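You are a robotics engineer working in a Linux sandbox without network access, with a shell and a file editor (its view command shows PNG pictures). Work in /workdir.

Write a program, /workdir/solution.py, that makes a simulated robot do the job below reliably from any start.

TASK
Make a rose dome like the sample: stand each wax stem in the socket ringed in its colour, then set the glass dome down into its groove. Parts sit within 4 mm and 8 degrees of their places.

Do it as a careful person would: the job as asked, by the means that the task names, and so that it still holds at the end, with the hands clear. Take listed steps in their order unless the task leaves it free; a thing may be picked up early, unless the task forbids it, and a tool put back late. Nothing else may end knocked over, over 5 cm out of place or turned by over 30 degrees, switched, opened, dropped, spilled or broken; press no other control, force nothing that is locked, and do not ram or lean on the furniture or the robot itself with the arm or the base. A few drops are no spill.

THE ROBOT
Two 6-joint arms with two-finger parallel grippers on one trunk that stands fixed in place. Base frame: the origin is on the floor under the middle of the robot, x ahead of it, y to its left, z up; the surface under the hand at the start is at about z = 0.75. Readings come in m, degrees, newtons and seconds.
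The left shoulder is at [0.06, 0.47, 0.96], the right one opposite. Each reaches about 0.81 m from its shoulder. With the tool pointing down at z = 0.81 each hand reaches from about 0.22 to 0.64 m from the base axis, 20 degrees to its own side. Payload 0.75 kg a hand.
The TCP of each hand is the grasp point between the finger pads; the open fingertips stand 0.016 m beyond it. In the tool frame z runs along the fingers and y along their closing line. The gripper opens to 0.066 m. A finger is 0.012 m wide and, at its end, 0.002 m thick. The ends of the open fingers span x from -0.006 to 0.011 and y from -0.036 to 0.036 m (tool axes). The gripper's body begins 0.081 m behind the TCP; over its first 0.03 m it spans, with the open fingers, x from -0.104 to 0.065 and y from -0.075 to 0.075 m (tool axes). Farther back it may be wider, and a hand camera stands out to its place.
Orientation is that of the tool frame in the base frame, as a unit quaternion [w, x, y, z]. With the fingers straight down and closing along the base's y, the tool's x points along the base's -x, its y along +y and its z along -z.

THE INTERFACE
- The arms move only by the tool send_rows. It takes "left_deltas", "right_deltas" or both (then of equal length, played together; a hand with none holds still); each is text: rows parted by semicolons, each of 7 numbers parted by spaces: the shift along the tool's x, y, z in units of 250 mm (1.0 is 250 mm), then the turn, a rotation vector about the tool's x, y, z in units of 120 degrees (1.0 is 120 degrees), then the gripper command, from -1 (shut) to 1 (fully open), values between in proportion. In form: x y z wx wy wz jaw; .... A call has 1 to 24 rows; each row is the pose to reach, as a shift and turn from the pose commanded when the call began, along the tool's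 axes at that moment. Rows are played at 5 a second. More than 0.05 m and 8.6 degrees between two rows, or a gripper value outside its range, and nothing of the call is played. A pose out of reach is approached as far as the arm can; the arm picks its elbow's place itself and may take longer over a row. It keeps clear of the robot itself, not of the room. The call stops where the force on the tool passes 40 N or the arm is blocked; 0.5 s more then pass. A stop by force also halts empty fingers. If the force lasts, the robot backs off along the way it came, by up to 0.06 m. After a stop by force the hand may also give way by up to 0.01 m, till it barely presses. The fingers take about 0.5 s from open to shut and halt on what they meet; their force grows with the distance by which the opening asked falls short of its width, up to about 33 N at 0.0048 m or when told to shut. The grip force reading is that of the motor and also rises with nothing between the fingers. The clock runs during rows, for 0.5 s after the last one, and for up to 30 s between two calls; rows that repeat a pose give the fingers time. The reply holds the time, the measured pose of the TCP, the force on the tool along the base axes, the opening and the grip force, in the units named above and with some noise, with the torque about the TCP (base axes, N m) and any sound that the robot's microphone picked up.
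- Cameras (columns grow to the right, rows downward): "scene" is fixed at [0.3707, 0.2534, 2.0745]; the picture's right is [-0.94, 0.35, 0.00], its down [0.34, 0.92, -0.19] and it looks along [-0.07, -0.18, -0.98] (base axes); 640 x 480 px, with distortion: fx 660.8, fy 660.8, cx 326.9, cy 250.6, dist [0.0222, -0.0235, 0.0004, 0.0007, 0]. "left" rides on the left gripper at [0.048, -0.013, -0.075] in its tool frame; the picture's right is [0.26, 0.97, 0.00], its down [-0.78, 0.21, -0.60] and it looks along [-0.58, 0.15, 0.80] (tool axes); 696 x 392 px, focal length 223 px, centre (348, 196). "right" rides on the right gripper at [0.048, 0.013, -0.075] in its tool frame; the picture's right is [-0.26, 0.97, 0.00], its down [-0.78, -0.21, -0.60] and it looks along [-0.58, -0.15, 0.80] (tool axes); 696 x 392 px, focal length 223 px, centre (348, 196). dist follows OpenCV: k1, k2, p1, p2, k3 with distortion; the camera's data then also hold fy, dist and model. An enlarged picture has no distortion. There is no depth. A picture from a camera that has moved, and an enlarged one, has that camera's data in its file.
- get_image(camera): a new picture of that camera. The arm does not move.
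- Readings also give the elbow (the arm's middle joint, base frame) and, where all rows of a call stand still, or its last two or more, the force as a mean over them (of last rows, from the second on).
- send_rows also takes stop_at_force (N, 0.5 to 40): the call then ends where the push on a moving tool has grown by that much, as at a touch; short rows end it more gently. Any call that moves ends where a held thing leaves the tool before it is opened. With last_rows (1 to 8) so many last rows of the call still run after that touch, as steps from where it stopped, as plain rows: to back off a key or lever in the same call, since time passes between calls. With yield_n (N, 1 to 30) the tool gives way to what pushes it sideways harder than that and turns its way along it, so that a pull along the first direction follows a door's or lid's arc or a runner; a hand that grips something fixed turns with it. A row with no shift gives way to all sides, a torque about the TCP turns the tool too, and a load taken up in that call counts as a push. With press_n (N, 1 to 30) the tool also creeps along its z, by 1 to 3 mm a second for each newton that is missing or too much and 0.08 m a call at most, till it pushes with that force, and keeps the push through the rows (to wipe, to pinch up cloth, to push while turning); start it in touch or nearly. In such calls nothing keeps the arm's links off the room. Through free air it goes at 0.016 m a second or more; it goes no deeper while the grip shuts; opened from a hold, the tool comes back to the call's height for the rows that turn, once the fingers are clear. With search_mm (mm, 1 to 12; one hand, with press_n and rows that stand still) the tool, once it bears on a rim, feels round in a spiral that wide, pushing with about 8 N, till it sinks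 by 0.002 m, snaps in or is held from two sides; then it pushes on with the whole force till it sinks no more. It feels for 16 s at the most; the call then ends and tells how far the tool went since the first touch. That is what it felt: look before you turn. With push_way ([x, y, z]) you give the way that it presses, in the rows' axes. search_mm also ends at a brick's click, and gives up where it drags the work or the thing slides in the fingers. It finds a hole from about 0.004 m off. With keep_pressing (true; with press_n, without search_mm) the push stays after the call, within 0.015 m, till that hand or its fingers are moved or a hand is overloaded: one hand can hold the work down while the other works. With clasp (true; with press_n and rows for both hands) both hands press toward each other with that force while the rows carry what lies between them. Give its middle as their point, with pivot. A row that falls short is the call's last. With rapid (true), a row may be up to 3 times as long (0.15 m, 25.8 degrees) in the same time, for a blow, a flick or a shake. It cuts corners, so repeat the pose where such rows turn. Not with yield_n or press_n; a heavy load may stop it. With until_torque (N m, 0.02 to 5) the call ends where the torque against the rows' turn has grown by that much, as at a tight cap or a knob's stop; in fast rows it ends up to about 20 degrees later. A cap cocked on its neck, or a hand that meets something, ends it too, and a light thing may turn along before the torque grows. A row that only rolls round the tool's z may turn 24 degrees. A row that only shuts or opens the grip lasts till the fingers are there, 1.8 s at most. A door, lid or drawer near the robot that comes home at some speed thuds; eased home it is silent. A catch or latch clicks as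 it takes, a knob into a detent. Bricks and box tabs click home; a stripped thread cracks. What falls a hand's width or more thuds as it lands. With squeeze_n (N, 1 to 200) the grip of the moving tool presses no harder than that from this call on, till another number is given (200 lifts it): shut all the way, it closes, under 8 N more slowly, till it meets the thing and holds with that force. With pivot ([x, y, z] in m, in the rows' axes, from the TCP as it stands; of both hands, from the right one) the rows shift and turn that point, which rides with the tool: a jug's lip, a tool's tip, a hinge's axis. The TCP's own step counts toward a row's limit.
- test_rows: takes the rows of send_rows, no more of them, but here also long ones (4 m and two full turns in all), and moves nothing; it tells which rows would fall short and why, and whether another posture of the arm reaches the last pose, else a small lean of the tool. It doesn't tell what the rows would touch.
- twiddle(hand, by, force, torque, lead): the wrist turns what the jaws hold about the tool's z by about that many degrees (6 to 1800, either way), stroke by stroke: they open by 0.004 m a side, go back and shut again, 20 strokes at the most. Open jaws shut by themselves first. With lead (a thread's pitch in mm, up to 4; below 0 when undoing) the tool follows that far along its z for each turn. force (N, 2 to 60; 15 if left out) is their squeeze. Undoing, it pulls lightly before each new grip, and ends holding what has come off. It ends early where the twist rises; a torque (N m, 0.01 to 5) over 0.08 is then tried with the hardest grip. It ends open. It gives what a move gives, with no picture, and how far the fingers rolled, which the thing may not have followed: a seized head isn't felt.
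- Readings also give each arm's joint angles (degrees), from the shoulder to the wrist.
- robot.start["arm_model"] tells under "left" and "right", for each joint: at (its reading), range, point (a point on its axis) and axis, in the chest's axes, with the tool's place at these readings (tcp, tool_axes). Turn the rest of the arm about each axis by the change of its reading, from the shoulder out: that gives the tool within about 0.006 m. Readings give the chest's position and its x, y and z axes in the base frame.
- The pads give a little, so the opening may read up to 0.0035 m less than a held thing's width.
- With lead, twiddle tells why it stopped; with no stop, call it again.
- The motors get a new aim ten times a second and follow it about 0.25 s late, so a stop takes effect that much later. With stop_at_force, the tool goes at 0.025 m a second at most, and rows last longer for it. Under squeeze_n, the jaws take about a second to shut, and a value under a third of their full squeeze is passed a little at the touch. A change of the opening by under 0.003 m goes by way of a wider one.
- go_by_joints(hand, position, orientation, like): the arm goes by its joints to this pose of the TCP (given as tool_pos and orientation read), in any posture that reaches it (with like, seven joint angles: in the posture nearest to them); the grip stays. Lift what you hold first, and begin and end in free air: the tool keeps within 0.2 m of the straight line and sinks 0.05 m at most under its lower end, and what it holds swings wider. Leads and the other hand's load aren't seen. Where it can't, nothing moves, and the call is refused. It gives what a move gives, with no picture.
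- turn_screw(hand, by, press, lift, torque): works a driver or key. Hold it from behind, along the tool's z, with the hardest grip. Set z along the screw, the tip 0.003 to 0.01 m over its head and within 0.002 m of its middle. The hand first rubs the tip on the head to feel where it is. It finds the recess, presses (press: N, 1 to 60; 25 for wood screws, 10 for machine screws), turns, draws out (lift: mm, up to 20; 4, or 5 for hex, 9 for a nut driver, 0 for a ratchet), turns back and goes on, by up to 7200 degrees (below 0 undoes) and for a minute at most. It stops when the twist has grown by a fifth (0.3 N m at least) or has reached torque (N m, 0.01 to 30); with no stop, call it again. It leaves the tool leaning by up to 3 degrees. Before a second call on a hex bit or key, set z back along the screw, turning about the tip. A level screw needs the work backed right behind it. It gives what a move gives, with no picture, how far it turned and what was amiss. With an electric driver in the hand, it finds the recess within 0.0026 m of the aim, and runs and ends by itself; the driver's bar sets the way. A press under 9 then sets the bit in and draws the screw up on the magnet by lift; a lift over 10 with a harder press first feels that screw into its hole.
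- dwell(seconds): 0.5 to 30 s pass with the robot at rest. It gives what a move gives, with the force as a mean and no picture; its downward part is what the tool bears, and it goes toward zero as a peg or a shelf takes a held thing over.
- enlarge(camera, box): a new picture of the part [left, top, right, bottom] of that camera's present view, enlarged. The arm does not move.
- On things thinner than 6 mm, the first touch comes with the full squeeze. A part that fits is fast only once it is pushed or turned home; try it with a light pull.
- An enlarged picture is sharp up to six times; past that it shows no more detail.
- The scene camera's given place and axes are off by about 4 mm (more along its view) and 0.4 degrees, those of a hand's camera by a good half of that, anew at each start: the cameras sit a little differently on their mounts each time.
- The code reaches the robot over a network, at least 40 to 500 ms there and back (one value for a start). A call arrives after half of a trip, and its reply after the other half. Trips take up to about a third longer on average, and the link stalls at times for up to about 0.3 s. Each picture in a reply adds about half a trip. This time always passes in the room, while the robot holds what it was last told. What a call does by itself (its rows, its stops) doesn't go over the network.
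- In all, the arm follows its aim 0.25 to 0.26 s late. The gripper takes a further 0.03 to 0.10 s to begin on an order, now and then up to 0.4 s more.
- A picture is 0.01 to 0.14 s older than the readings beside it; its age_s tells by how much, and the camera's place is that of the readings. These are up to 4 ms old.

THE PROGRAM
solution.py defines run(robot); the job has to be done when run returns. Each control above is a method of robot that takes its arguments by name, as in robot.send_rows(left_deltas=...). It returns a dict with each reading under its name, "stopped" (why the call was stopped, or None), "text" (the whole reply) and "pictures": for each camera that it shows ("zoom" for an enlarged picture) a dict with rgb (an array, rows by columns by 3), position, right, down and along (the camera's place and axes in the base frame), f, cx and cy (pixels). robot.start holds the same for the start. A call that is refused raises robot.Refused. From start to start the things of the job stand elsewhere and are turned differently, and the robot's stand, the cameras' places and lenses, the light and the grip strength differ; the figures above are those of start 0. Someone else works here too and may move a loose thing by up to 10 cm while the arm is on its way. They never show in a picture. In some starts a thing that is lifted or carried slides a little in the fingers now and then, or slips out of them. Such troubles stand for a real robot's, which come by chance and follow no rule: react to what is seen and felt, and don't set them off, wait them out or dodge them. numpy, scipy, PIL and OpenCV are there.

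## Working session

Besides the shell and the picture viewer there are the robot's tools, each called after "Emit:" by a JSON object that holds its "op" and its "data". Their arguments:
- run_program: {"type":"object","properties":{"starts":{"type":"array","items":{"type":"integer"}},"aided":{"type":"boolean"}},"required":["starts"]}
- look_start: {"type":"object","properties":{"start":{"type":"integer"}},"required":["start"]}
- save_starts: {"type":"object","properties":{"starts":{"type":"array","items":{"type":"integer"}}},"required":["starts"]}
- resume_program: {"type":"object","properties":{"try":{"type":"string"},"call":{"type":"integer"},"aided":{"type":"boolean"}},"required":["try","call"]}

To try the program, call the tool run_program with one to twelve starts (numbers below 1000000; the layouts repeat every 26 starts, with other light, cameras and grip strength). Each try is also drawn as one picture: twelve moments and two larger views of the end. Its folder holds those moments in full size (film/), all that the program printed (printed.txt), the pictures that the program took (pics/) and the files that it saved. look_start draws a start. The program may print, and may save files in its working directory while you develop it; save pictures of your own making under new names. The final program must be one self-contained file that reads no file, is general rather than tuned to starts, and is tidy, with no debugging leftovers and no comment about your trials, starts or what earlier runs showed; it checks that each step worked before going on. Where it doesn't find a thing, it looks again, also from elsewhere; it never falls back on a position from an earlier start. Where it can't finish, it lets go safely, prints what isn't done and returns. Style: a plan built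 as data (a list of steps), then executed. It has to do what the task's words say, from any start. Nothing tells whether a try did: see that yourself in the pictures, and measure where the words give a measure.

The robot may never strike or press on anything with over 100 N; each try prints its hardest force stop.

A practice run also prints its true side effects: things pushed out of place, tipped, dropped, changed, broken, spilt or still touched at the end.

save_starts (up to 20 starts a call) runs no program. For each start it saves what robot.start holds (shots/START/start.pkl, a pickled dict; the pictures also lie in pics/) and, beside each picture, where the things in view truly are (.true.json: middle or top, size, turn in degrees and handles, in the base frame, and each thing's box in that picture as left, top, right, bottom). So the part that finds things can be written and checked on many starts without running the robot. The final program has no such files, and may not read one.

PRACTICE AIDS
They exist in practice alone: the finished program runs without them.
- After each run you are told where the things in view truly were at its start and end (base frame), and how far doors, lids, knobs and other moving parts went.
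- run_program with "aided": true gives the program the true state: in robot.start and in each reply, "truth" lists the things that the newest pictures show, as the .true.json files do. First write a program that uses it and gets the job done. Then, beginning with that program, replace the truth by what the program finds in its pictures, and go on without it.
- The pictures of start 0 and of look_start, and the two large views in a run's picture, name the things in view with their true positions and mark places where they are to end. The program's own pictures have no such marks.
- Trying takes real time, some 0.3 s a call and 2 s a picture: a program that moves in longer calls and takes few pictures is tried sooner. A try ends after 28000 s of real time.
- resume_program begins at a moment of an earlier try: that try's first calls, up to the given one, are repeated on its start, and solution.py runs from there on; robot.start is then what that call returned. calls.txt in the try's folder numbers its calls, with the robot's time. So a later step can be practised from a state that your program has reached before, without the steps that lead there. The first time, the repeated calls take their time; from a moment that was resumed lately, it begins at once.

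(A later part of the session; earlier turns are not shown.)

```bash
cd /workdir && cat src/70_grips.py src/80_stems.py src/90_plan.py
```

```text
# ---------------------------------------------------------------- choosing grips

APPROACH, STAGING, HOVER = 0.04, 0.06, 0.01
PLANTING_LEANS = rad([48, 54, 60, 66, 72])
CARRYING_LEANS = rad([40, 55, 70, 85, 100, 115, 130, -55, -70, -85, -100, -115, -130])
RELOCATION_COST, HOPELESS = 2.0, 10.0


@dataclass
class Reach:
    """A tip pose, what it costs, and the posture from which the hand moves in to it."""
    cost: float
    tip: np.ndarray
    posture: np.ndarray


@dataclass
class Grip(Reach):
    """A way to take a part; `direct` if the part can go to its place without a new grip."""
    arm: Arm
    part: Part
    opening: float
    direct: bool = True

    @property
    def held(self):
        return in_hand(self.tip, self.part)


def in_hand(tip, part):
    """A part in the frame of a tip, with its y axis along the fingers' closing line."""
    axes = axes_from(part.axis, np.cross(tip[:3, 1], part.axis))
    if axes[:, 0] @ tip[:3, 2] > 0:
        axes = axes * [-1, -1, 1]
    return replace(part, frame=inverse(tip) @ pose(axes, part.foot))


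def backed_off(tips, distance):
    return shifted(tips, -distance * tips[..., :3, 2])


def release_opening(stem):
    """A sprig drops with its leaves between the fingers; a rose only needs its stalk freed."""
    return 0.034 if stem.colour == "green" else 0.013


def cheapest(options):
    return min((option for option in options if option and option.cost < HOPELESS),
               key=lambda option: option.cost, default=None)


def reach_costs(rig, arm, stations, without, wanted=0.008):
    """For (stack of tip poses, opening) stations passed one after another: what each pass costs
    in awkwardness and lack of room, and the posture in which it begins."""
    q = np.stack([arm.postures(tips) for tips, _ in stations])
    costs = awkwardness(q).max(axis=0) + HOPELESS * np.any(abs(np.diff(q, axis=0)) > rad(50), axis=(0, 3))
    ways, costs = costs.argmin(axis=1), costs.min(axis=1)
    room = np.where(costs < HOPELESS, np.inf, -np.inf)
    for tips, opening in stations[::-1]:
        for rows in np.array_split(np.nonzero(room > -0.004)[0], len(costs) // 300 + 1):
            body = arm.body(tips[rows], opening)
            floor = np.min(rig.bench.above_table(body) - body[..., 3], axis=1)
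            room[rows] = np.where(floor < -0.0005, -np.inf,
                                  np.minimum(room[rows], rig.bench.room(body, without, table=False)))
    costs += np.where(room > -0.004, ramp(room, wanted, 0) ** 2 + 4 * ramp(room, 0.001, -0.004), np.inf)
    return costs, q[0, np.arange(len(ways)), ways]


def stalk_grips(frames, leans, places, rolls):
    """Tip poses that touch stalks at `places` from the foot. The hand comes from the stalks' x
    side, turned by `rolls`; its fingers make the angles `leans` with the way to the foot, which
    is on the camera's side where the angle is positive."""
    fingers = -direction(np.asarray(rolls), np.pi / 2 - np.abs(leans))
    return frames @ pose(axes_from(fingers, np.multiply.outer(-np.sign(leans), UP)), np.multiply.outer(places, UP))


def taking_options(rig, arm, stem, leans):
    """The cheapest grip on a stem for each lean and place on its stalk."""
    places = np.linspace(0.016, bare_length(stem.colour) - 0.004, 7)
    lean, place, roll = grid(leans, places, rad([0, -10, 10, -20, 20, -32, 32, -45, 45])).T
    head, shut = stem.balls[stem.balls[:, 3] > 0.003], hand_balls(2 * STALK_RADIUS)
    best = {}
    for opening, price in (0.022, 0), (0.015, 0.15), (0.010, 0.5):
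        tips = stalk_grips(pose(axes_from(stem.axis, UP), stem.foot), lean, place, roll)
        ends = apply(tips, np.vstack([solid[:4] for solid in finger_solids(opening)]))
        bite = np.minimum(rig.bench.above_table(ends).min(axis=1) / np.maximum(-tips[:, 2, 2], 0.1), 0.005)
        tips = backed_off(tips, -bite[:, None])
        crowding = gap_between(balls(apply(tips, shut[:, :3]), shut[:, 3]), head)
        costs, q = reach_costs(rig, arm, [(station, opening) for station in (
            backed_off(tips, APPROACH), shifted(tips, APPROACH * UP), tips)], [stem])
        costs += (price + roll ** 2 + 2 * ramp(bite, 0.0045, 0.001) ** 2 + ramp(crowding, 0.002, -0.002) ** 2
                  + np.where((bite < 0.001) | (crowding < -0.002), np.inf, rig.scatter(len(costs))))
        for k in sorted(np.nonzero(costs < HOPELESS)[0], key=costs.__getitem__):
            best[lean[k], place[k]] = cheapest([best.get((lean[k], place[k])),
                                                Grip(costs[k], tips[k], q[k], arm, stem, opening)])
    return list(best.values())


def sinking_depth(held):
    """How deep a held stem can be put into its socket before the fingers come near the plinth."""
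    ends = apply(inverse(held.frame), finger_section(0, 0))
    return min(SOCKET_DEPTH - 0.002, ends[:, 2].min() - 0.0015)


def planting(rig, arm, held, name, without=()):
    """The best way to bring a held stem to a socket."""
    bench, depth, opening = rig.bench, sinking_depth(held), release_opening(held)
    frames = pose(axes_from(UP, heading(rad(np.arange(0, 360, 8.0)))), bench.socket(name) - depth * UP)
    tips = frames @ inverse(held.frame)
    entry = [backed_off(shifted(tips, (depth + HOVER) * UP), share * STAGING) for share in (1, 0.5, 0.25, 0)]
    costs, q = reach_costs(rig, arm, [(station, 2 * STALK_RADIUS) for station in entry]
                           + [(backed_off(tips, 0.02), opening), (tips, opening)], [*without, "plinth"], 0.005)
    passing = np.min([bench.room(balls(apply(station, held.balls[:, :3]), held.balls[:, 3]), without)
                      for station in entry], axis=0)
    gripped_at = inverse(held.frame)[2, 3]
    costs += (4 * ramp(passing, 0.003, -0.006) + ramp(depth, 0.016, 0.006) ** 2 + 8 * max(gripped_at - 0.035, 0)
              + HOPELESS * (depth < 0.006) + rig.scatter(len(costs)))
    k = np.argmin(costs)
    return Reach(costs[k], tips[k], q[k])


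def handy_holds(colour):
    """Stems in the hand as they are usually held."""
    top = bare_length(colour) - 0.008
    holds = [(66, top)] + ([] if colour == "green" else [(54, 0.026), (54, top - 0.008)])
    return [Stem(inverse(backed_off(stalk_grips(pose(), rad(lean), place, 0.0), -0.003)), colour)
            for lean, place in holds]


def planting_cost(rig, arm, name, without):
    """What it costs an arm to serve a socket with a stem held as it likes."""
    return min(HOPELESS, *(planting(rig, arm, held, name, without).cost for held in handy_holds(SOCKETS[name][0])))


def planting_order(rig):
    """The two far sprigs first, then the rest in the order that leaves the hands most room and
    does not take leaves past low rose heads."""
    bench = rig.bench

    @cache
    def trouble(name, earlier):
        bench.planted = {*first, *earlier}
        costs = [planting_cost(rig, arm, name, bench.loose) for arm in rig.arms]
        bench.planted = set()
        brushing = sum(ramp(STEM_LENGTH[SOCKETS[rose][0]], 0.095, 0.07) for rose in earlier)
        return 2 * min(costs) + 0.3 * min(max(costs), 3) + 8 * brushing * (name in sprigs)

    sprigs = [name for name in SOCKETS if SOCKETS[name][0] == "green"]
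    first = sorted(sprigs, key=lambda name: -bench.socket(name)[0])[:2]
    return [*first, *min(itertools.permutations(name for name in SOCKETS if name not in first),
                         key=lambda rest: sum(trouble(name, frozenset(rest[:k])) for k, name in enumerate(rest)))]


def resting_places(rig, stem, name):
    """Frames of free places to lay a stem, and what it would cost to plant it from each."""
    bench = rig.bench
    x, y, bearing = grid(bench.edge + np.arange(0.08, WORK_DEPTH - 0.05, 0.025),
                         np.arange(-0.45, 0.5, 0.035), rad(np.arange(0, 360, 24))).T
    axes = direction(bearing, np.full(len(x), lying_slope(stem.colour)))
    feet = np.stack([x, y, np.full(len(x), TABLE + 0.002)], axis=1) - axes * LEVEL * stem.length / 2
    lines = np.linspace(feet, feet + stem.length * axes, 5, axis=1)
    room = np.minimum(bench.room(balls(lines, 0), [stem], table=False), lines[..., 0].min(axis=1) - bench.edge - 0.02)
    frames, room = pose(axes_from(axes, UP), feet)[room > 0.025], room[room > 0.025]
    tips = stalk_grips(frames, rad(60), 0.024, 0.0)
    costs = np.min([reach_costs(rig, arm, [(tips, 0.022)], [stem], 0.02)[0] + planting_cost(rig, arm, name, [stem])
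                    for arm in rig.arms], axis=0)
    costs += 0.5 * ramp(room, 0.06, 0.02) + norm(frames[:, :3, 3] - stem.foot, axis=1)
    best = np.argsort(costs)[:600:3]
    return frames[best], costs[best]


def laying(rig, arm, held, places, without=()):
    """The best way to lay a held stem in one of some resting places."""
    tips = places[0] @ inverse(held.frame)
    tips = shifted(tips, max(TABLE + 0.001 - apply(tips, finger_section(0, 0.02))[..., 2].min(), 0) * UP)
    costs, q = reach_costs(rig, arm, [(station, 0.02) for station in (
        shifted(tips, APPROACH * UP), backed_off(tips, APPROACH), tips)], without, 0.015)
    k = np.argmin(costs + places[1])
    return Reach(0.5 * costs[k] + places[1][k], tips[k], q[k])


def best_grip(options, leaving, most=40):
    """The grip that costs least for taking and leaving together, or None."""
    best = None
    for grip in sorted(options, key=lambda grip: grip.cost)[:most]:
        if best is None or grip.cost < best.cost:
            best = cheapest([best, replace(grip, cost=grip.cost + leaving(grip).cost)])
    return best


def planting_grip(rig, stem, name):
    """The best grip for standing a stem in a socket straight from where it lies, or None."""
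    return cheapest(best_grip(taking_options(rig, arm, stem, PLANTING_LEANS),
                              lambda grip: planting(rig, grip.arm, grip.held, name, [stem])) for arm in rig.arms)


def carrying_grip(rig, stem, name):
    """The best grip for laying a stem down where it is easy to take for a socket, or None."""
    places = resting_places(rig, stem, name)
    grip = cheapest(best_grip(taking_options(rig, arm, stem, CARRYING_LEANS),
                              lambda grip: laying(rig, grip.arm, grip.held, places, [stem]), 12) for arm in rig.arms)
    return grip and replace(grip, cost=min(grip.cost + RELOCATION_COST, HOPELESS - 1), direct=False)


def stem_grip(rig, stems, name):
    """The best grip on any of some stems for a socket, direct or not, or None."""
    grip = cheapest(planting_grip(rig, stem, name) for stem in stems)
    if grip and grip.cost < RELOCATION_COST + 1:
        return grip
    return cheapest([grip, *(carrying_grip(rig, stem, name) for stem in stems)])


DOME_LIFT = PLINTH_HEIGHT - SOCKET_DEPTH + max(STEM_LENGTH.values()) + 0.018


def dome_grip(rig, dome):
    """The best grip on the dome's knob and the tip pose in which it then hangs over the plinth."""
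    tilt, bearing, turn = grid(rad([-1, -15, -25, -35, -45, -55, -65, 15, 30, 45, 60]),
                               rad(np.arange(0, 360, 15)), rad([0, -20, 20, -45, 45])).T

    def tips(foot, share):
        frames = pose(axes_from(UP, heading(bearing + share * turn)), foot)
        return backed_off(stalk_grips(frames, tilt, np.full(len(tilt), KNOB_HEIGHT), 0 * tilt), -0.011)

    seat = rig.bench.plinth[:3, 3] - GROOVE_DEPTH * UP
    lifted, over = (foot * LEVEL + (TABLE + DOME_LIFT) * UP for foot in (dome.foot, seat))
    take, hang = tips(dome.foot, 0), tips(over, 1)
    stations = [backed_off(take, STAGING), take, *(tips(lifted + share * (over - lifted), share)
                                                   for share in (0, 0.5, 1)), tips(seat, 1)]
    options = []
    for arm in rig.arms:
        costs, q = reach_costs(rig, arm, [(station, FULL_OPENING) for station in stations], [dome], 0.03)
        costs += 0.5 * (abs(tilt) - 0.4) ** 2 + 0.5 * (tilt > 0) + 0.3 * abs(turn) + rig.scatter(len(costs))
        k = np.argmin(costs)
        options.append((Grip(costs[k], take[k], q[k], arm, dome, FULL_OPENING), hang[k]))
    grip, hang = min(options, key=lambda option: option[0].cost)
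    if grip.cost > HOPELESS:
        raise Setback("neither hand can carry the dome to the plinth")
    return grip, hang


# ---------------------------------------------------------------- handling parts

def locate(rig, arm, part, neighbours=()):
    """Looks at a loose part from two sides and puts its record, and its neighbours', right."""
    lying = isinstance(part, Stem)
    along = part.axis * lying
    points = part.ends + 0.005 * UP
    views, origins = {thing: [] for thing in (part, *neighbours)}, []

    def cost(sides):
        return (2 * abs(angle_between(sides, UP) - rad(35 if lying else 45)) + 2 * abs(sides @ along)
                + sum(5 * ramp(angle_between(sides, origin - part.middle), rad(55), 0) for origin in origins))

    for _ in range(2):
        rig.watch(arm, points, cost, (0.17, 0.3) if lying else (0.23, 0.34), [part])
        for thing in views:
            views[thing].append(rig.eyes.look(arm.name, np.vstack(thing.solids), 0.03))
        origins.append(views[part][-1].origin)
    for thing in views:
        fit = thing.measure(views[thing], 0.014, 0.35 if lying else 0.01)
        if fit.support[:, 0].min() > 0.35 and fit.support[:, 1].max() > 0.35:
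            thing.frame = fit.frame
        elif thing is part:
            raise Setback(f"the {part.name} is not where it was seen")


def check_grip(arm):
    if abs(arm.opening - arm.held.gauge) > arm.held.gauge / 4 + 0.0013:
        raise Setback(f"the {arm.held.name} is not properly in the fingers")


def pick(rig, grip, lift):
    """Takes a part, after a last look at it, and lifts it."""
    arm, part, bench = grip.arm, grip.part, rig.bench
    rig.park(rig.other(arm))
    arm.set_jaw(grip.opening)
    rig.travel(arm, grip.posture)
    view = rig.eyes.look(arm.name, np.vstack(part.solids), 0.015)
    if fit_outline([view], part.pieces, part.frame, 0.001, 0.01 * LEVEL).support.max() < 0.45:
        raise Setback(f"the {part.name} has been moved")
    arm.glide(backed_off(grip.tip, 0.008), 0.05)
    arm.glide(backed_off(grip.tip, -0.0005), 0.02)
    arm.settle(grip.tip, 0.002)
    if norm((arm.tip - grip.tip)[:3, 3]) > 0.005:
        raise Setback(f"the fingers did not get to the {part.name}")
    miss = (inverse(arm.tip) @ grip.tip)[:3, 3] * [1, 0, 1]
    arm.set_jaw(part.gauge + 0.003, 4)
    arm.set_jaw(0.0)
    bench.remove(part)
    arm.held = replace(part, frame=shifted(grip.held.frame, miss))
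    check_grip(arm)
    arm.glide(shifted(grip.tip, lift * UP))
    check_grip(arm)


def let_go(arm, opening):
    """Opens the fingers and draws them back along their length."""
    arm.set_jaw(opening, 2)
    arm.held = None
    arm.rest()
    arm.glide(backed_off(arm.tip, STAGING), 0.04)


def lay_down(rig, arm, name):
    """Lays the held stem where it is easy to take for a socket."""
    reach = laying(rig, arm, arm.held, resting_places(rig, arm.carried, name))
    if not np.isfinite(reach.cost):
        raise Setback(f"there is no room to lay the {arm.held.name} down")
    rig.travel(arm, reach.posture)
    arm.glide(reach.tip, 0.03)
    check_grip(arm)
    rig.bench.loose.append(arm.carried)
    let_go(arm, 0.02)


def views_at_plinth(rig, arm, part, reach=0.006):
    """Views of a part from both hands, their places set right by the plinth that they also see.
    The plinth's record is renewed from the other hand's view."""
    bench, views = rig.bench, []
    for eye in rig.other(arm), arm:
        try:
            frame = rig.sight_plinth(eye, 0.005 if eye is arm else reach)[1]
        except Setback:
            if eye is not arm:
                raise
            frame = bench.plinth
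        if eye is not arm:
            bench.plinth = pose(frame[:3, :3], frame[:3, 3] * LEVEL + (TABLE + PLINTH_HEIGHT) * UP)
        view = rig.eyes.look(eye.name, np.vstack(part.solids), 0.006 + reach / 3)
        view.camera = shifted(view.camera, (bench.plinth - frame)[:3, 3])
        views.append(view.hiding(bench.standing()))
    return views


def sight_held(rig, arm, shift, turn, reach=0.006):
    """Measures how the part in a hand lies relative to the plinth."""
    arm.rest()
    check_grip(arm)
    views = views_at_plinth(rig, arm, arm.carried, reach)
    fit = arm.carried.measure(views, np.array([shift, 0.0015, shift]), np.array([0.03, turn, 0]))
    if fit.support[0, 0] < 0.3:
        raise Setback(f"the {arm.held.name} is not to be seen in the fingers")
    arm.held = in_hand(arm.tip, replace(arm.held, frame=fit.frame))


def upright_over(arm, place):
    """The tip pose that stands the held part on a place, turned as little as need be."""
    part = arm.carried
    return shifted(turned_about(part.foot, swing(part.axis, UP)) @ arm.tip, place - part.foot)


def bring_observer(rig, arm, tips, points, distances):
    """Takes the other hand's camera to a side view of points to which an arm is about to come."""
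    own_side = unit((tips[-1] @ arm.eye)[:3, 3] - points.mean(axis=0))
    arm.claimed = tips
    try:
        rig.watch(rig.other(arm), points, lambda sides: 2 * (sides @ own_side) ** 2 + 2 * abs(sides[:, 2] - 0.5)
                  + 0.7 * (1 - abs(sides @ tips[-1][:3, 1])), distances)
    finally:
        arm.claimed = []


def height_above_seat(views, stem):
    """How far above its seat a stem stands, or None if the views do not show it in its socket."""
    fit = stem.measure(views, np.array([0.0015, 0.0015, 0.006]), 0.03)
    found = replace(stem, frame=fit.frame)
    offset = found.middle - stem.middle
    if fit.support[:, 1].max() > 0.4 and norm(offset * LEVEL) < 0.005 and angle_between(found.axis, UP) < rad(7):
        return offset[2]
    return None


def insert(rig, arm, name):
    """Stands the held stem in a socket."""
    bench = rig.bench
    reach = planting(rig, arm, arm.held, name)
    if reach.cost > HOPELESS:
        raise Setback(f"the {arm.held.name} cannot be planted as it is held")
    rig.travel(arm, reach.posture)
    bring_observer(rig, arm, [reach.tip, upright_over(arm, bench.socket(name) + HOVER * UP)],
                   bench.socket(name) + np.outer([0.01, 0.016, arm.held.length - SOCKET_DEPTH], UP), (0.17, 0.33))
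    sight_held(rig, arm, 0.006, 0.2, reach=0.03)
    for _ in range(3):
        depth = sinking_depth(arm.held)
        hover, home = (upright_over(arm, bench.socket(name) + height * UP) for height in (HOVER, -depth))
        if depth < 0.005 or bench.room(arm.body(np.array([hover, home]), arm.opening)).min() < -0.005:
            raise Setback(f"the {arm.held.name} has shifted in the fingers")
        arm.glide(hover, 0.04)
        sight_held(rig, arm, 0.003, 0.08)
        near = upright_over(arm, bench.socket(name) + 0.003 * UP)
        arm.glide(near, 0.02)
        arm.settle(near, 0.0009)
        arm.glide(shifted(near, -(0.003 + depth) * UP), 0.012)
        if arm.carried.foot[2] < bench.socket(name)[2] - max(depth - 0.005, 0.004):
            break
        arm.glide(hover, 0.03)
    else:
        raise Setback(f"the {arm.held.name} does not go into its socket")
    let_go(arm, release_opening(arm.held))
    arm.set_jaw(FULL_OPENING)
    views = views_at_plinth(rig, arm, standing_stem(bench.plinth, name), 0.015)
    height = height_above_seat(views, standing_stem(bench.plinth, name))
    if height is None:
        raise Setback(f"the {name} does not stand in its socket")
    bench.planted.add(name)


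def lies_on(upper, lower):
    """Whether lifting one stem would lift another."""
    raised = lower.balls + np.outer(np.arange(0, 0.03, 0.003), [0, 0, 1, 0])[:, None]
    gaps = gap_between(raised, upper.balls)
    return gaps.min() < min(gaps[0], 0) - 0.001


def next_grip(rig, name):
    """Locates a stem for a socket and gives the grip on it, or on a stem that is in its way."""
    bench = rig.bench
    stems = [stem for stem in bench.loose if stem.colour == SOCKETS[name][0]]
    if not stems:
        raise Setback(f"no stem for the {name} is to be seen")
    grip = stem_grip(rig, stems, name)
    stem = grip.part if grip else stems[rig.random.integers(len(stems))]
    arm = grip.arm if grip else min(rig.arms, key=lambda arm: norm(arm.shoulder - stem.middle))
    near = [other for other in bench.loose if other is not stem and gap_between(stem.balls, other.balls) < 0.03]
    rig.park(rig.other(arm))
    locate(rig, arm, stem, near)
    above = [other for other in near if lies_on(other, stem)]
    grip = None if above else stem_grip(rig, [stem], name)
    grip = grip or cheapest(carrying_grip(rig, other, bench.free_socket(other.colour)) for other in above or near)
    if grip is None:
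        raise Setback(f"neither hand can get at the {stem.name}")
    return grip


def plant(rig, name):
    """Fetches a stem for a socket, by way of a handier place if need be, and stands it there."""
    for _ in range(4):
        grip = next_grip(rig, name)
        pick(rig, grip, APPROACH)
        if grip.direct:
            return insert(rig, grip.arm, name)
        lay_down(rig, grip.arm, name if grip.part.colour == SOCKETS[name][0] else rig.bench.free_socket(grip.part.colour))
        grip.arm.set_jaw(FULL_OPENING)
    raise Setback(f"no grip brings a stem to the {name}")


def cover(rig):
    """Sets the dome down into its groove."""
    bench = rig.bench
    if bench.dome is None:
        raise Setback("the dome is not to be seen")
    arm = dome_grip(rig, bench.dome)[0].arm
    rig.park(rig.other(arm))
    locate(rig, arm, bench.dome)
    grip, hang = dome_grip(rig, bench.dome)
    arm = grip.arm
    pick(rig, grip, DOME_LIFT)
    arm.glide(hang, 0.08)
    high = DOME_LIFT - PLINTH_HEIGHT
    bring_observer(rig, arm, [shifted(hang, -high * UP)], bench.plinth[:3, 3] + np.outer([0.1, 0.11], UP), (0.24, 0.36))
    sight_held(rig, arm, 0.003, 0.06, reach=0.03)
    for height in high - 0.006, 0.06, 0.004:
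        target = upright_over(arm, bench.plinth[:3, 3] + height * UP)
        arm.glide(target, 0.03)
        arm.settle(target, 0.0012)
        sight_held(rig, arm, 0.002, 0.03)
    arm.glide(upright_over(arm, bench.plinth[:3, 3] - (GROOVE_DEPTH + 0.003) * UP), 0.015)
    print('   dome at', 1000 * (arm.carried.foot - bench.plinth[:3, 3]))
    let_go(arm, FULL_OPENING)


# ---------------------------------------------------------------- the plan

def recover(rig):
    raise SystemError


def run(robot):
    rig = Rig(robot)
    clear_the_view(rig)
    survey(rig)
    for arm in rig.arms:
        calibrate(rig, arm)
    for name in planting_order(rig):
        plant(rig, name)
    cover(rig)
    for arm in rig.arms:
        rig.park(arm)
```

```bash
cd /workdir && cat dev/hook.py dev/t.py dev/v.py dev/ed.py dev/build.py dev/fake.py dev/d1.py
```

```text
# ---- dev hook
import pickle as _pk, time as _tm, traceback as _tb, copy as _cp
np.set_printoptions(precision=1, suppress=True, linewidth=250)
LOG=[]; NOTES=[]
class _Spy:
    def __init__(s,robot):
        s._r=robot; s.Refused=robot.Refused; s.start=robot.start; s.n=0; s.truth=robot.start.get('truth'); s.t=0; s.last=None
        LOG.append(('start',{},s._strip(robot.start)))
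    def _strip(s,r):
        r=dict(r); r['pictures']={c:{k:v for k,v in p.items() if k!='rgb'} for c,p in r.get('pictures',{}).items()}; return r
    def __getattr__(s,name):
        def call(**kw):
            try: r=getattr(s._r,name)(**kw)
            except s.Refused as e:
                LOG.append((name,kw,'refused: '+str(e))); _say('REFUSED',name,e); raise
            s.n+=1; s.t=r.get('t',s.t); s.last=r
            if r.get('truth'): s.truth=r['truth']
            for k in r:
                if 'sound' in k or 'hear' in k or 'short' in k: _say('SOUND',k,r[k])
            if r.get('stopped'): _say('STOPPED',r['stopped'])
            LOG.append((name,kw,s._strip(r))); return r
        return call
_TRACE=open('trace.txt','w')
def _say(*a): print('[%d %.0f]'%(SPY.n,SPY.t),*[str(x).replace('\n','') for x in a],file=_TRACE,flush=True)
_crop=Eyes.crop
def _crop2(self,name,box):
    v=_crop(self,name,box); v.n=SPY.n
    NOTES.append(('view',SPY.n,name,v.camera.copy(),{k:(a.tip,a.opening,a.q) for k,a in self.arms.items()})); return v
Eyes.crop=_crop2
_fit=fit_outline
def fit_outline(views,pieces,guess,*a,**k):
    f=_fit(views,pieces,guess,*a,**k)
    if all(hasattr(v,'n') for v in views): NOTES.append(('fit',[(v.n,v.camera.copy()) for v in views],[vars(p) for p in pieces],guess,f.frame,f.support,a,k))
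    return f
def checkpoint(rig,tag=''):
    b=rig.bench; d=dict(vars(b)); d['loose']=[(s.frame,s.colour) for s in b.loose]; d['samples']=[s.frame for s in b.samples]; d['dome']=b.dome and b.dome.frame
    NOTES.append(('check',SPY.n,_cp.deepcopy(dict(bench=d,arms=[{k:(v if k!='held' else v and vars(v)) for k,v in vars(a).items() if k!='robot'} for a in rig.arms],eyes={k:v for k,v in vars(rig.eyes).items() if k not in('robot','arms')},rig={k:v for k,v in vars(rig).items() if k not in('arms','eyes','bench')})),tag))
def _hold(h):
    h=h.frame; a=h[:3,2]; lean=deg(np.arctan2(-a[0],-a[2])); s=-h[0,3]/(a[0] or 1e-9)
    return 'lean %.0f place %.1f bite %.1f y %.1f'%(lean,1000*s,-1000*(h[2,3]+s*a[2]),1000*(h[1,3]+s*a[1]))
def describe(g):
    if g is None: return 'none'
    return '%s %s %s cost %.2f open %.0f %s roll %.0f q %s'%(g.part.name,'direct' if g.direct else 'CARRY',g.arm.name,g.cost,1000*g.opening,_hold(g.held),deg(np.arcsin(g.tip[2,1])),deg(g.posture).round().astype(int))
def _wrap(owner,name,before=None,after=None):
    g=globals(); f=g.get(name) if owner is None else getattr(owner,name,None)
    if f is None: return
    def w(*a,**k):
        if before: before(*a,**k)
        r=f(*a,**k)
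        if after: after(r,*a,**k)
        return r
    w.__name__=name
    if owner is None: g[name]=w
    else: setattr(owner,name,w)
def _near(rig,arm):
    p=arm.carried; c=[rig.bench.socket(n) for n in SOCKETS] if isinstance(p,Stem) else [rig.bench.plinth[:3,3]]
    return 'foot %s tilt %s'%(1000*min((p.foot-x for x in c),key=norm),deg(p.axis[:2]))
def _mk(tag): return lambda rig,*a,**k:(checkpoint(rig,tag),_say(tag.upper(),*[x for x in a if isinstance(x,str)]))
for _n in 'plant','cover','recover','inspect','search','press_home','lay_down','set_down': _wrap(None,_n,_mk(_n))
def _keep(r,rig,*a):
    global RIG; RIG=rig
_wrap(Rig,'__init__',None,_keep)
_wrap(Setback,'__init__',lambda e,*a:_say('  setback:',*a))
_wrap(None,'survey',None,lambda r,rig:_say('survey',1000*rig.bench.plinth[:2,3],'dome',rig.bench.dome and 1000*rig.bench.dome.foot[:2],[(s.colour[0],*(1000*s.middle[:2]).astype(int).tolist()) for s in rig.bench.loose]))
_wrap(Arm,'calibrate',None,lambda r,arm,s,p:len(s)>=10 and _say('cal',arm.name,1000*r))
_wrap(None,'planting_order',None,lambda r,rig:_say('order',r))
_wrap(None,'pick',lambda rig,g,*a:(checkpoint(rig,'pick'),_say(' pick',describe(g))),lambda r,rig,g,*a:_say('  held',_hold(g.arm.held),g.arm.opening))
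for _c in Stem,Dome: _wrap(_c,'measure',None,lambda f,p,v,*a:_say('   measure',p.name,'d',1000*(f.frame[:3,3]-p.foot),'%.1f'%deg(angle_between(f.frame[:3,2],p.axis)),'z %.1f'%(1000*(f.frame[2,3]-TABLE)),f.support.ravel()))
_wrap(Rig,'sight_plinth',None,lambda r,rig,arm,reach,tilt=0:tilt or _say('    plinth',arm.name,1000*(r[1]-rig.bench.plinth)[:3,3],'%.1f'%deg(rotvec(r[1][:3,:3]@rig.bench.plinth[:3,:3].T)[2]),NOTES[-1][5][0]))
_wrap(None,'sight_held',None,lambda r,rig,arm,*a,**k:_say('  sighted',_hold(arm.held),_near(rig,arm)))
for _n in 'glide','settle': _wrap(Arm,_n,None,lambda r,arm,t,*a,_n=_n,**k:_say('     ',_n,1000*(arm.tip-t)[:3,3],_near(RIG,arm) if arm.held and norm((arm.carried.foot-RIG.bench.plinth[:3,3])[:2])<.035 else ''))
_wrap(None,'height_above_seat',None,lambda r,v,s,*a:_say('  seat',s.name,r if r is None else '%.1f'%(1000*r)))
_run=run
def run(robot):
    global SPY
    SPY=_Spy(robot); t=_tm.time(); c=_tm.process_time()
    try: _run(SPY)
    except Exception: _say(_tb.format_exc().replace('\n',' | ')); print(_tb.format_exc()[-300:])
    finally:
        _pk.dump((LOG,NOTES),open('log.pkl','wb')); print('real %.0f s, cpu %.0f s'%(_tm.time()-t,_tm.process_time()-c))
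import sys,glob,json,pickle,os
sys.path.insert(0,'/workdir/dev')
exec(''.join(open(p).read() for p in sorted(glob.glob('/workdir/src/*.py'))))
from mont import mont
np.set_printoptions(precision=4,suppress=True,linewidth=200)
def loadlog(run):
    LOG,NOTES=pickle.load(open(f'{run}/log.pkl','rb')); return LOG,NOTES
def rgbof(f): return cv2.imread(f)[:,:,::-1].copy()
class Replay:
    class Refused(Exception): pass
    def __init__(s,run):
        s.run=run; s.log,s.notes=loadlog(run); s.log=[e for e in s.log if not isinstance(e[2],str)]; s.n=0
        nums=sorted({int(os.path.basename(f).split('_')[0]) for f in glob.glob(f'{run}/pics/*.png')})
        s.num=dict(zip([i for i,e in enumerate(s.log) if e[2]['pictures']],nums)); s.start=s.get(0)
    def get(s,n):
        r=s.log[n][2]
        for c,p in r['pictures'].items(): p['rgb']=rgbof(f'{s.run}/pics/{s.num[n]:03d}_{c}.png')
        return r
    def __getattr__(s,name):
        def call(**kw):
            s.n+=1; assert s.log[s.n][0]==name,(s.n,name,s.log[s.n][0]); return s.get(s.n)
        return call
def show(view): return np.clip(view.rgb[:,:,::-1],0,255).astype(np.uint8).copy()
def dots(im,px,c=(255,0,0),r=1):
    for u in np.atleast_2d(px): 
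        if np.all(abs(u)<5000): cv2.circle(im,tuple(np.round(u).astype(int)),r,c,-1)
NAMES={'red':'red wax rose stem','pink':'pink wax rose stem','yellow':'yellow wax rose stem','green':'green leaf sprig'}
def true(truth,name): return [t for t in truth if name in t['name']]
def draw(im,view,pieces,frame,c=(255,0,0)):
    for p in pieces:
        cv2.polylines(im,[cv2.convexHull(np.round(16*np.clip(view.project(apply(frame,p.corners if hasattr(p,'corners') else p)),-5000,5000)).astype(np.int32))],True,c,1,cv2.LINE_AA,4)
def shot_truth(n): return sum((json.load(open(f))['things'] for f in sorted(glob.glob(f'/workdir/shots/{n%26}/pics/*.true.json'))),[])
class Run:
    def __init__(s,run):
        if not run.startswith('runs'): run='runs/'+run
        s.r=r=Replay(run); s.notes=r.notes; s.log=r.log; s.views={e[1]:e for e in s.notes if e[0]=='view'}; s.fits=[e for e in s.notes if e[0]=='fit']
        s.eyes=Eyes.__new__(Eyes); s.eyes.whites={k:[] for k in('scene','left','right')}; s.cache={}; s.primed=set()
    def view(s,n,camera=None,prime=True):
        _,_,name,cam,a=s.views[n]
        if prime and name not in s.primed:
            s.primed.add(name)
            for m in [m for m in s.views if s.views[m][2]==name][:6]: s.view(m,prime=False)
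        p=s.r.get(n)['pictures']['zoom']; v=View(p.pop('rgb').astype(np.float32),cam if camera is None else camera,p['f'],p['cx'],p['cy']); v.n=n; v.name=name
        if a is not None:
            if not isinstance(a,dict): a={name:a}
            for b in a.values(): v.hide([apply(b[0],piece) for piece in finger_solids(b[1])])
            if name in a: v.tip,v.opening,v.q=a[name]
        s.eyes.balance(name,v); return v
    def fitims(s,e,guess=False):
        out=[]
        for k,(n,cam) in enumerate(e[1]):
            v=s.view(n,cam); im=show(v); P=[p['corners'] for p in e[2]]
            if guess: draw(im,v,P,e[3],(0,200,255))
            draw(im,v,P,e[4])
            if hasattr(v,'tip'): draw(im,v,finger_solids(v.opening),v.tip,(0,0,255))
            cv2.putText(im,'%d %s %s'%(n,v.name,np.round(e[5][k],2)),(5,18),0,.55,(255,0,255),2); out.append(im)
        return out
    def lastfits(s,material=None):
        d={}
        for e in s.fits:
            if material is None or e[2][-1]['material'] in material: d[(tuple(n for n,_ in e[1]),len(e[2])>3)]=e
        return list(d.values())
def rectify(v,frame,half,lo,hi,k,pieces=(),step=5):
    ax=frame[:3,2]; ac=unit(np.cross(ax,frame[:3,3]+ax*(lo+hi)/2000-v.origin))
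    X,Z=np.meshgrid(np.arange(-half*k,half*k)/k,hi-np.arange((hi-lo)*k)/k)
    src=v.project(frame[:3,3]+(X[...,None]*ac+Z[...,None]*ax)/1000).astype(np.float32)
    im=show(v); draw(im,v,pieces,frame); im=cv2.remap(im,src,None,cv2.INTER_CUBIC)
    for z in range(lo//step*step,hi+1,step):
        y=int((hi-z)*k); cv2.putText(im,str(z),(0,y+4),0,.35,(255,0,255),1)
        for x in range(-half//step*step,half+1,step): cv2.circle(im,(int((x+half)*k),y),1,(0,0,255),-1)
    return im

def restore(rig,d):
    b=rig.bench; vars(b).update(d['bench']); b.loose=[Stem(*x) for x in b.loose]; b.samples=[Dome(f) for f in b.samples]; b.dome=None if b.dome is None else Dome(b.dome)
    for a,x in zip(rig.arms,d['arms']):
        vars(a).update(x); h=x['held']; a.held=h and (Stem(**h) if 'colour' in h else Dome(**h))
    vars(rig.eyes).update(d['eyes']); vars(rig).update(d['rig'])
def rigat(run,n):
    r=Replay(run if run.startswith('runs') else 'runs/'+run); rig=Rig(r); e=[e for e in r.notes if e[0]=='check' and e[1]<=n][-1]; restore(rig,e[2]); r.n=e[1]; return rig
_h=open('/workdir/dev/hook.py').read(); exec(_h[_h.index('def _hold'):_h.index('def _wrap')])
# v.py run first last [cols scale]: hand views with their last fits
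exec(open('/workdir/dev/t.py').read())
R=Run(sys.argv[1]); a,b=int(sys.argv[2]),int(sys.argv[3]); ims=[]
for n in R.views:
    if a<=n<=b:
        v=R.view(n); im=show(v); last={}
        for e in R.fits:
            for k,(m,cam) in enumerate(e[1]):
                if m==n: last[(e[2][0]['material'],len(e[2])>3)]=(e,cam,k)
        txt='%d %s'%(n,v.name)
        if hasattr(v,'tip') and 'f' in sys.argv[6:]: draw(im,v,finger_solids(v.opening),v.tip,(0,0,255))
        if 'raw' not in sys.argv[6:]:
            for e,cam,k in last.values(): v.camera=cam; draw(im,v,[p['corners'] for p in e[2]],e[4]); txt+=' '+str(np.round(e[5][k][:2],1))
        cv2.putText(im,txt,(5,18),0,.55,(255,0,255),2); ims.append(im)
mont('dev/m.png',int(sys.argv[4]) if len(sys.argv)>4 else 3,ims,float(sys.argv[5]) if len(sys.argv)>5 else .8)
import glob
def sub(part,old,new,count=1):
    p=glob.glob('/workdir/src/%s*.py'%part)[0]; s=open(p).read()
    assert s.count(old)>=1,(p,old[:70]); assert count!=1 or s.count(old)==1,('many',p,old[:70])
    open(p,'w').write(s.replace(old,new))
def cut(part,start,end,new):
    p=glob.glob('/workdir/src/%s*.py'%part)[0]; s=open(p).read()
    assert s.count(start)==1,(p,start,s.count(start)); i=s.index(start); j=len(s) if end is None else s.index(end,i+1)
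    open(p,'w').write(s[:i]+new+s[j:])
import sys,glob
parts=sorted(glob.glob('/workdir/src/*.py'))
src=''.join(open(p).read() for p in parts)
open('/workdir/dev/sol.py','w').write(src)
src+=''.join('\n'+open(p).read() for p in sys.argv[1:])
compile(src,'solution.py','exec')
open('/workdir/solution.py','w').write(src.rstrip()+'\n'); print(len(src.splitlines()),'lines')
exec(open('/workdir/dev/t.py').read())
import time
def fakerig(run,n0=None):
    r=Replay(run); r.n=[i for i,e in enumerate(r.log) if e[0]=='enlarge'][0]-1
    rig=Rig(r)
    for a in rig.arms: a.q=PARKED.copy()
    survey(rig)
    return rig
if __name__=='__main__':
  for run in sys.argv[1:]:
    rig=fakerig('runs/'+run); b=rig.bench; t=time.time(); order=planting_order(rig); print(run,order,'%.1fs'%(time.time()-t))
    for name in order:
        t=time.time(); g=stem_grip(rig,[s for s in b.loose if s.colour==SOCKETS[name][0]],name); print('  ',name,[round(float(planting_cost(rig,a,name,b.loose)),1) for a in rig.arms],describe(g),'%.1fs'%(time.time()-t))
        b.remove(g.part if g else [s for s in b.loose if s.colour==SOCKETS[name][0]][0]); b.planted.add(name)
exec(open('/workdir/dev/t.py').read())
np.set_printoptions(precision=2,sign=' ',floatmode='fixed')
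R=Run(sys.argv[1]); h=sys.argv[2]; a=Arm(R.r,h); lo,hi=map(int,sys.argv[3:5])
cmd=a.command
for n,(name,kw,r) in enumerate(R.log):
    if name=='go_by_joints' and kw['hand']==h:
        w,x,y,z=kw['orientation']; cmd=pose(Rotation.from_quat([x,y,z,w]).as_matrix(),kw['position'])
    if name=='send_rows' and h+'_deltas' in kw:
        row=np.array(kw[h+'_deltas'].split(';')[-1].split(),float); cmd=cmd@pose(rot(row[3:6]*rad(120)),row[:3]*.25)
    if h+'_tool_pos' in r:
        q0=a.q; a.read(r)
        if lo<=n<=hi:
            c=a.joints_for(cmd@a.tip_mount,a.q); sag,band=a.friction(a.q)
            print(n,name[:5],'%.1f'%r['t'],'dq',deg(a.q-q0),'(cmd+sag-q)/band',(c+sag-a.q)/band,r[h+'_opening'],r[h+'_finger_force'],r[h+'_ft_force'])
print(deg(band))
```

```bash
cd /workdir && for s in 0 1 6 12; do echo "=== $s"; cut -c1-220 runs/013_start$s/trace.txt | grep -v "^\[[0-9 ]*\]      *plinth" | tail -n 60; done
```

```text
=== 0
[242 337]    measure red stem d [ 2.   1.3 -1. ] 0.6 z 1.0 [1.  0.8 1.  0.8]
[242 337]  pick red stem direct left cost 0.76 open 15 lean 72 place 68.5 bite 4.0 y 0.0 roll -32 q [ 52  35  96 -10  77 -91]
[247 344]       glide [-0.3 -1.7  0.7] 
[248 346]       glide [ 0.2 -1.   0.3] 
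[248 346]       settle [ 0.2 -0.8 -0.2] 
[251 351]       glide [ 0.8  0.5 -0.1] 
[251 351]   held lean 72 place 68.7 bite 3.8 y 0.0 0.0028
[263 376]   setback: the plinth is not where it was seen
[265 377]    measure red stem d [-0.7  1.1  0.5] 0.3 z 56.6 [0.9 0.9 1.  0.1]
[265 377]   sighted lean 72 place 68.6 bite 5.0 y 0.5 foot [-8.2 21.7 28.6] tilt [-0.2 -0.1]
[266 380]       glide [-0.8  0.1 -0. ] foot [-0.8  0.3 10. ] tilt [-0.1 -0.2]
[273 386]   setback: the plinth is not where it was seen
[275 387]    measure red stem d [-0.7 -0.5  0.8] 0.4 z 38.0 [0.9 0.7 1.  0.1]
[275 387]   sighted lean 72 place 67.9 bite 5.5 y 0.3 foot [-0.8 -1.1 10. ] tilt [0.2 0.3]
[276 389]       glide [-0.2 -0.1  0.8] foot [0.  0.1 3.8] tilt [-0.2 -0.2]
[276 389]       settle [-0.2 -0.1  0.8] foot [0.  0.1 3.8] tilt [-0.2 -0.2]
[277 392]       glide [-0.8  0.6 -0.6] foot [ -0.6   0.8 -18.6] tilt [-0.2 -0.2]
[280 397]       glide [ 0.2 -0.8 -1.1] 
[289 404]    measure red stem d [0.4 0.2 3.8] 2.0 z 11.8 [0.9 0.6 0.7 0.5]
[289 404]   seat red stem 3.7
[289 404] PLANT front sprig
[302 424]    measure green stem d [ 0.7 -1.4  0.2] 2.1 z 2.2 [1. 1. 1. 1.]
[302 424]  pick green stem direct left cost 1.01 open 22 lean 66 place 16.0 bite 3.9 y 0.0 roll 0 q [ 58  34  92  -5  64 -29]
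[307 433]       glide [ 0.6 -0.9  1.5] 
[308 434]       glide [-0.7  0.2  0.8] 
[308 434]       settle [-0.7  0.3  0.3] 
[311 439]       glide [ 0.3  1.7 -0.6] 
[311 439]   held lean 66 place 15.6 bite 3.5 y 0.0 0.0025
[326 466]    measure green stem d [ 1.3 -0.3  2. ] 0.4 z 63.7 [1. 1. 0. 0.]
[326 466]   sighted lean 66 place 13.1 bite 2.3 y 0.6 foot [-38.9  38.1  35.7] tilt [-0.3 -0.2]
[327 470]       glide [-0.7  1.2 -0.1] foot [-0.6  1.3  9.9] tilt [-0.1 -0.2]
[336 476]    measure green stem d [-0.9 -0.8 -0.7] 0.5 z 37.0 [0.9 1.  0.5 0. ]
[336 476]   sighted lean 66 place 13.8 bite 2.5 y -0.7 foot [-0.4  0.6  9. ] tilt [-0.7 -0.3]
[337 478]       glide [-0.9  0.3 -0.5] foot [-0.9  0.4  2.5] tilt [-0.1 -0.1]
[338 479]       settle [0.2 0.1 0.1] foot [0.2 0.1 3.1] tilt [-0.   0.1]
[339 481]       glide [-0.1  0.9  0.4] foot [-0.1  0.9 -5.6] tilt [ 0.1 -0.1]
[342 486]       glide [ 0.8 -0.6 -0.3] 
[351 493]    measure green stem d [-1.5 -0.7  0.3] 0.2 z 8.3 [0.1 0.4 0.2 1. ]
[351 493]   seat green stem 0.3
[351 493] PLANT yellow rose
[367 519]    measure yellow stem d [ 1.8  2.2 -0.7] 1.7 z 1.3 [1.  0.6 1.  0.7]
[367 519]  pick yellow stem CARRY right cost 3.80 open 22 lean -70 place 28.7 bite 4.5 y 0.0 roll -10 q [ 53  29 100 -12  46  23]
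[375 537]       glide [-1.5  0.3 -0.1] 
[376 538]       glide [-1.4 -0.3  1.1] 
[376 538]       settle [-1.3 -0.4  0.6] 
[379 543]       glide [ 0.1 -0.3 -2.1] 
[379 543]   held lean -70 place 29.8 bite 4.0 y 0.0 0.0028
[379 543] LAY_DOWN yellow rose
[383 551]       glide [ 0.6 -0.5  1.1] 
[386 556]       glide [ 0.1 -2.2 -1.3] 
[397 573]    measure yellow stem d [ 0.4  3.  -2. ] 5.1 z 1.1 [1.  0.8 1.  0.7]
[397 573]  pick yellow stem direct left cost 2.15 open 15 lean 54 place 22.3 bite 2.4 y -0.0 roll -10 q [ 62  47  70   1  35 162]
[402 583]       glide [-1.   1.  -0.4] 
[403 584]       glide [-0.4 -0.1  0.7] 
[403 584]       settle [-0.3 -0.3  0.3] 
[406 589]       glide [ 0.9 -0.8  1. ] 
[406 589]   held lean 54 place 21.9 bite 2.0 y -0.0 0.0024
[407 591] REFUSED go_by_joints it found no way there; nothing moved
[407 591]   setback: the left arm would not move: it found no way there; nothing moved
[407 591] Traceback (most recent call last): |   File "solution.py", line 1839, in run |     try: _run(SPY) |          ~~~~^^^^^ |   File "solution.py", line 1756, in run |     plant(rig, name) |     ~~~~~^^^^^^^^^^^ |  
=== 1
[8 8] survey [401.2 -22.8] dome [ 499.2 -229.1] [('r', 531, 18), ('y', 463, 78), ('p', 284, 9), ('g', 263, 146), ('g', 465, 132), ('g', 438, 359)]
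[49 63] cal left [0.6 1.  0.3 0.2 0.4 0.7 0.3 0.2 0.7 0.5]
[55 68] survey [401.2 -22.8] dome [ 499.2 -229. ] [('r', 531, 18), ('y', 463, 78), ('p', 284, 9), ('g', 263, 146), ('g', 465, 132), ('g', 438, 359)]
[96 122] cal right [0.2 2.5 1.3 0.3 0.4 0.2 0.4 0.6 0.8 0.1]
[96 122]   setback: the right camera's views of the plinth do not agree
[96 122] Traceback (most recent call last): |   File "solution.py", line 1839, in run |     try: _run(SPY) |          ~~~~^^^^^ |   File "solution.py", line 1754, in run |     calibrate(rig, arm) |     ~~~~~~~~~^^^^^^^^^
=== 6
[8 8] survey [391.4 -16. ] dome [ 370.8 -183. ] [('r', 511, 166), ('y', 242, 216), ('p', 276, 349), ('g', 377, 318), ('g', 448, 294), ('g', 547, 70)]
[47 60] cal left [0.6 0.9 0.6 1.5 0.1 0.1 0.1 0.2 0.2 1. ]
[53 64] survey [391.4 -16. ] dome [ 370.8 -183. ] [('r', 511, 166), ('y', 242, 216), ('p', 276, 349), ('g', 377, 318), ('g', 448, 294), ('g', 547, 70)]
[98 122] cal right [0.1 0.2 1.2 0.2 0.2 0.1 0.2 0.3 0.4 0.3]
[104 127] survey [391.4 -16. ] dome [ 370.8 -183. ] [('r', 511, 166), ('y', 242, 216), ('p', 276, 349), ('g', 377, 318), ('g', 448, 294), ('g', 547, 70)]
[104 127] order ['right sprig', 'left sprig', 'red rose', 'pink rose', 'front sprig', 'yellow rose']
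[104 127] PLANT right sprig
[112 147]    measure green stem d [ 1.   0.8 -0.2] 1.5 z 1.8 [1. 1. 1. 1.]
[112 147]  pick green stem direct left cost 1.05 open 22 lean 66 place 16.0 bite 3.4 y 0.0 roll 0 q [ 31  34  92 -15  61 -42]
[117 154]       glide [ 1.2 -0.8  1.3] 
[118 156]       glide [ 0.6 -0.6  1. ] 
[118 156]       settle [ 0.6 -0.5  0.6] 
[121 161]       glide [-1.3 -0.5 -2.2] 
[121 161]   held lean 66 place 16.5 bite 2.9 y 0.0 0.0028
[136 186]    measure green stem d [1.3 0.2 0. ] 1.0 z 61.7 [1.  1.  0.9 0. ]
[136 186]   sighted lean 66 place 16.1 bite 2.1 y 0.9 foot [-9.6  1.9 33.7] tilt [-0.5 -0.8]
[137 189]       glide [-2.   0.3 -1. ] foot [-2.   0.4  9. ] tilt [-0.  -0.2]
[146 195]    measure green stem d [-0.6  0.4 -0.6] 0.8 z 36.8 [0.9 0.9 0.5 0. ]
[146 195]   sighted lean 66 place 17.0 bite 2.8 y 0.9 foot [-1.1  0.1  8.8] tilt [0.6 0.4]
[147 196]       glide [-0.   1.2 -0.6] foot [-0.1  1.2  2.5] tilt [ 0.3 -0.1]
[149 199]       settle [-0.1 -0.3 -0.7] foot [-0.2 -0.3  2.3] tilt [ 0.1 -0.1]
[150 201]       glide [0.  0.6 0.6] foot [ 0.1  0.6 -8.6] tilt [-0.2 -0.1]
[153 206]       glide [ 0.8 -0.7 -0.7] 
[162 212]    measure green stem d [ 0.2 -0.3  2.2] 0.2 z 10.2 [0.2 0.3 0.3 1. ]
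[162 212]   seat green stem 2.2
[162 212] PLANT left sprig
[176 231]    measure green stem d [0.2 0.8 0. ] 1.2 z 2.0 [1. 1. 1. 1.]
[176 231]  pick green stem direct left cost 1.02 open 22 lean 66 place 16.0 bite 3.6 y 0.0 roll 0 q [ 23  24 110   7  55  28]
[181 238]       glide [ 0.6 -0.8 -0.4] 
[182 240]       glide [ 1.5 -0.4  1.1] 
[182 240]       settle [ 1.4 -0.4  0.7] 
[185 244]       glide [-0.1  0.5 -1.1] 
[185 244]   held lean 66 place 17.2 bite 3.1 y 0.0 0.0028
[186 245] REFUSED go_by_joints it found no way there; nothing moved
[186 245]   setback: the left arm would not move: it found no way there; nothing moved
[186 245] Traceback (most recent call last): |   File "solution.py", line 1839, in run |     try: _run(SPY) |          ~~~~^^^^^ |   File "solution.py", line 1756, in run |     plant(rig, name) |     ~~~~~^^^^^^^^^^^ |  
=== 12
[8 8] survey [499.4  26.6] dome [ 508.7 -137.7] [('r', 386, -20), ('y', 391, 341), ('p', 610, 98), ('g', 364, 245), ('g', 448, 399), ('g', 401, 103)]
[53 66] cal left [0.2 0.4 0.3 0.2 0.4 0.2 0.3 0.5 0.2 0.1]
[60 72] survey [499.4  26.6] dome [ 508.7 -137.7] [('r', 386, -20), ('y', 391, 341), ('p', 610, 98), ('g', 364, 245), ('g', 448, 399), ('g', 401, 103)]
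[102 126] cal right [0.2 0.8 0.4 0.4 0.3 0.3 0.4 0.  0.2 0.3]
[108 130] survey [499.4  26.6] dome [ 508.8 -137.7] [('r', 386, -21), ('y', 391, 341), ('p', 610, 98), ('g', 364, 245), ('g', 448, 400), ('g', 401, 103)]
[108 130] order ['left sprig', 'right sprig', 'red rose', 'pink rose', 'front sprig', 'yellow rose']
[108 130] PLANT left sprig
[116 151]    measure green stem d [ 0.4 -0.4 -0.5] 1.7 z 1.5 [1. 1. 1. 1.]
[116 151]  pick green stem direct left cost 1.01 open 22 lean 66 place 16.0 bite 3.9 y -0.0 roll 0 q [ 52  44  72 -13  71 -52]
[122 160]       glide [-1.1 -1.3  1.1] 
[123 162]       glide [-0.6 -1.7  1.4] 
[123 162]       settle [-0.6 -1.6  0.9] 
[126 166]       glide [ 0.4 -0.1 -0.2] 
[126 166]   held lean 66 place 17.6 bite 3.4 y -0.0 0.0029
[139 187]    measure green stem d [ 0.8 -0.5  1.8] 0.1 z 76.7 [1. 1. 1. 0.]
[139 187]   sighted lean 66 place 15.4 bite 2.4 y -0.1 foot [-25.2  21.1  48.7] tilt [-0.6  1. ]
[140 190]       glide [-1.9 -0.5  0.6] foot [-1.9 -0.4 10.6] tilt [-0.  -0.3]
[149 196]    measure green stem d [-1.  -0.2  0.1] 1.4 z 39.1 [0.9 1.  0.9 0. ]
[149 196]   sighted lean 66 place 15.7 bite 3.4 y -1.0 foot [-2.2 -1.3 11.1] tilt [-0.6 -1.5]
[150 198]       glide [-0.5 -1.1  0.6] foot [-0.4 -1.1  3.6] tilt [-0.1  0.1]
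[151 199]       settle [ 0.4 -0.3  0.7] foot [ 0.4 -0.3  3.7] tilt [-0.   0.1]
[152 201]       glide [-0.7  0.2 -0.3] foot [-0.7  0.2 -8.6] tilt [-0.1 -0. ]
[155 206]       glide [0.5 0.4 0.5] 
[164 212]    measure green stem d [-0.1 -0.6  2. ] 0.2 z 10.0 [0.2 1.  0.2 1. ]
[164 212]   seat green stem 2.0
[164 212] PLANT right sprig
[177 233]    measure green stem d [-0.   3.  -0.1] 1.4 z 1.9 [1. 1. 1. 1.]
[177 233]  pick green stem direct left cost 1.38 open 22 lean 60 place 16.0 bite 3.2 y -0.0 roll 0 q [  0  28 105  20  57  55]
[183 241]       glide [0.3 1.  0.5] 
[184 243]       glide [-0.4  2.2  2.2] 
[187 246]       settle [0.  2.1 1.5] 
[188 250] STOPPED stopped in row 4 (left hand): the force on the tool passed its limit at 40 N (the readings are from after the stop); the commanded pose is now the measured one
[188 250]   setback: the left arm was stopped: stopped in row 4 (left hand): the force on the tool passed its limit at 40 N (the readings are from after the stop); the commanded pose is now the measured one
[188 250] Traceback (most recent call last): |   File "solution.py", line 1839, in run |     try: _run(SPY) |          ~~~~^^^^^ |   File "solution.py", line 1756, in run |     plant(rig, name) |     ~~~~~^^^^^^^^^^^ |  
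```

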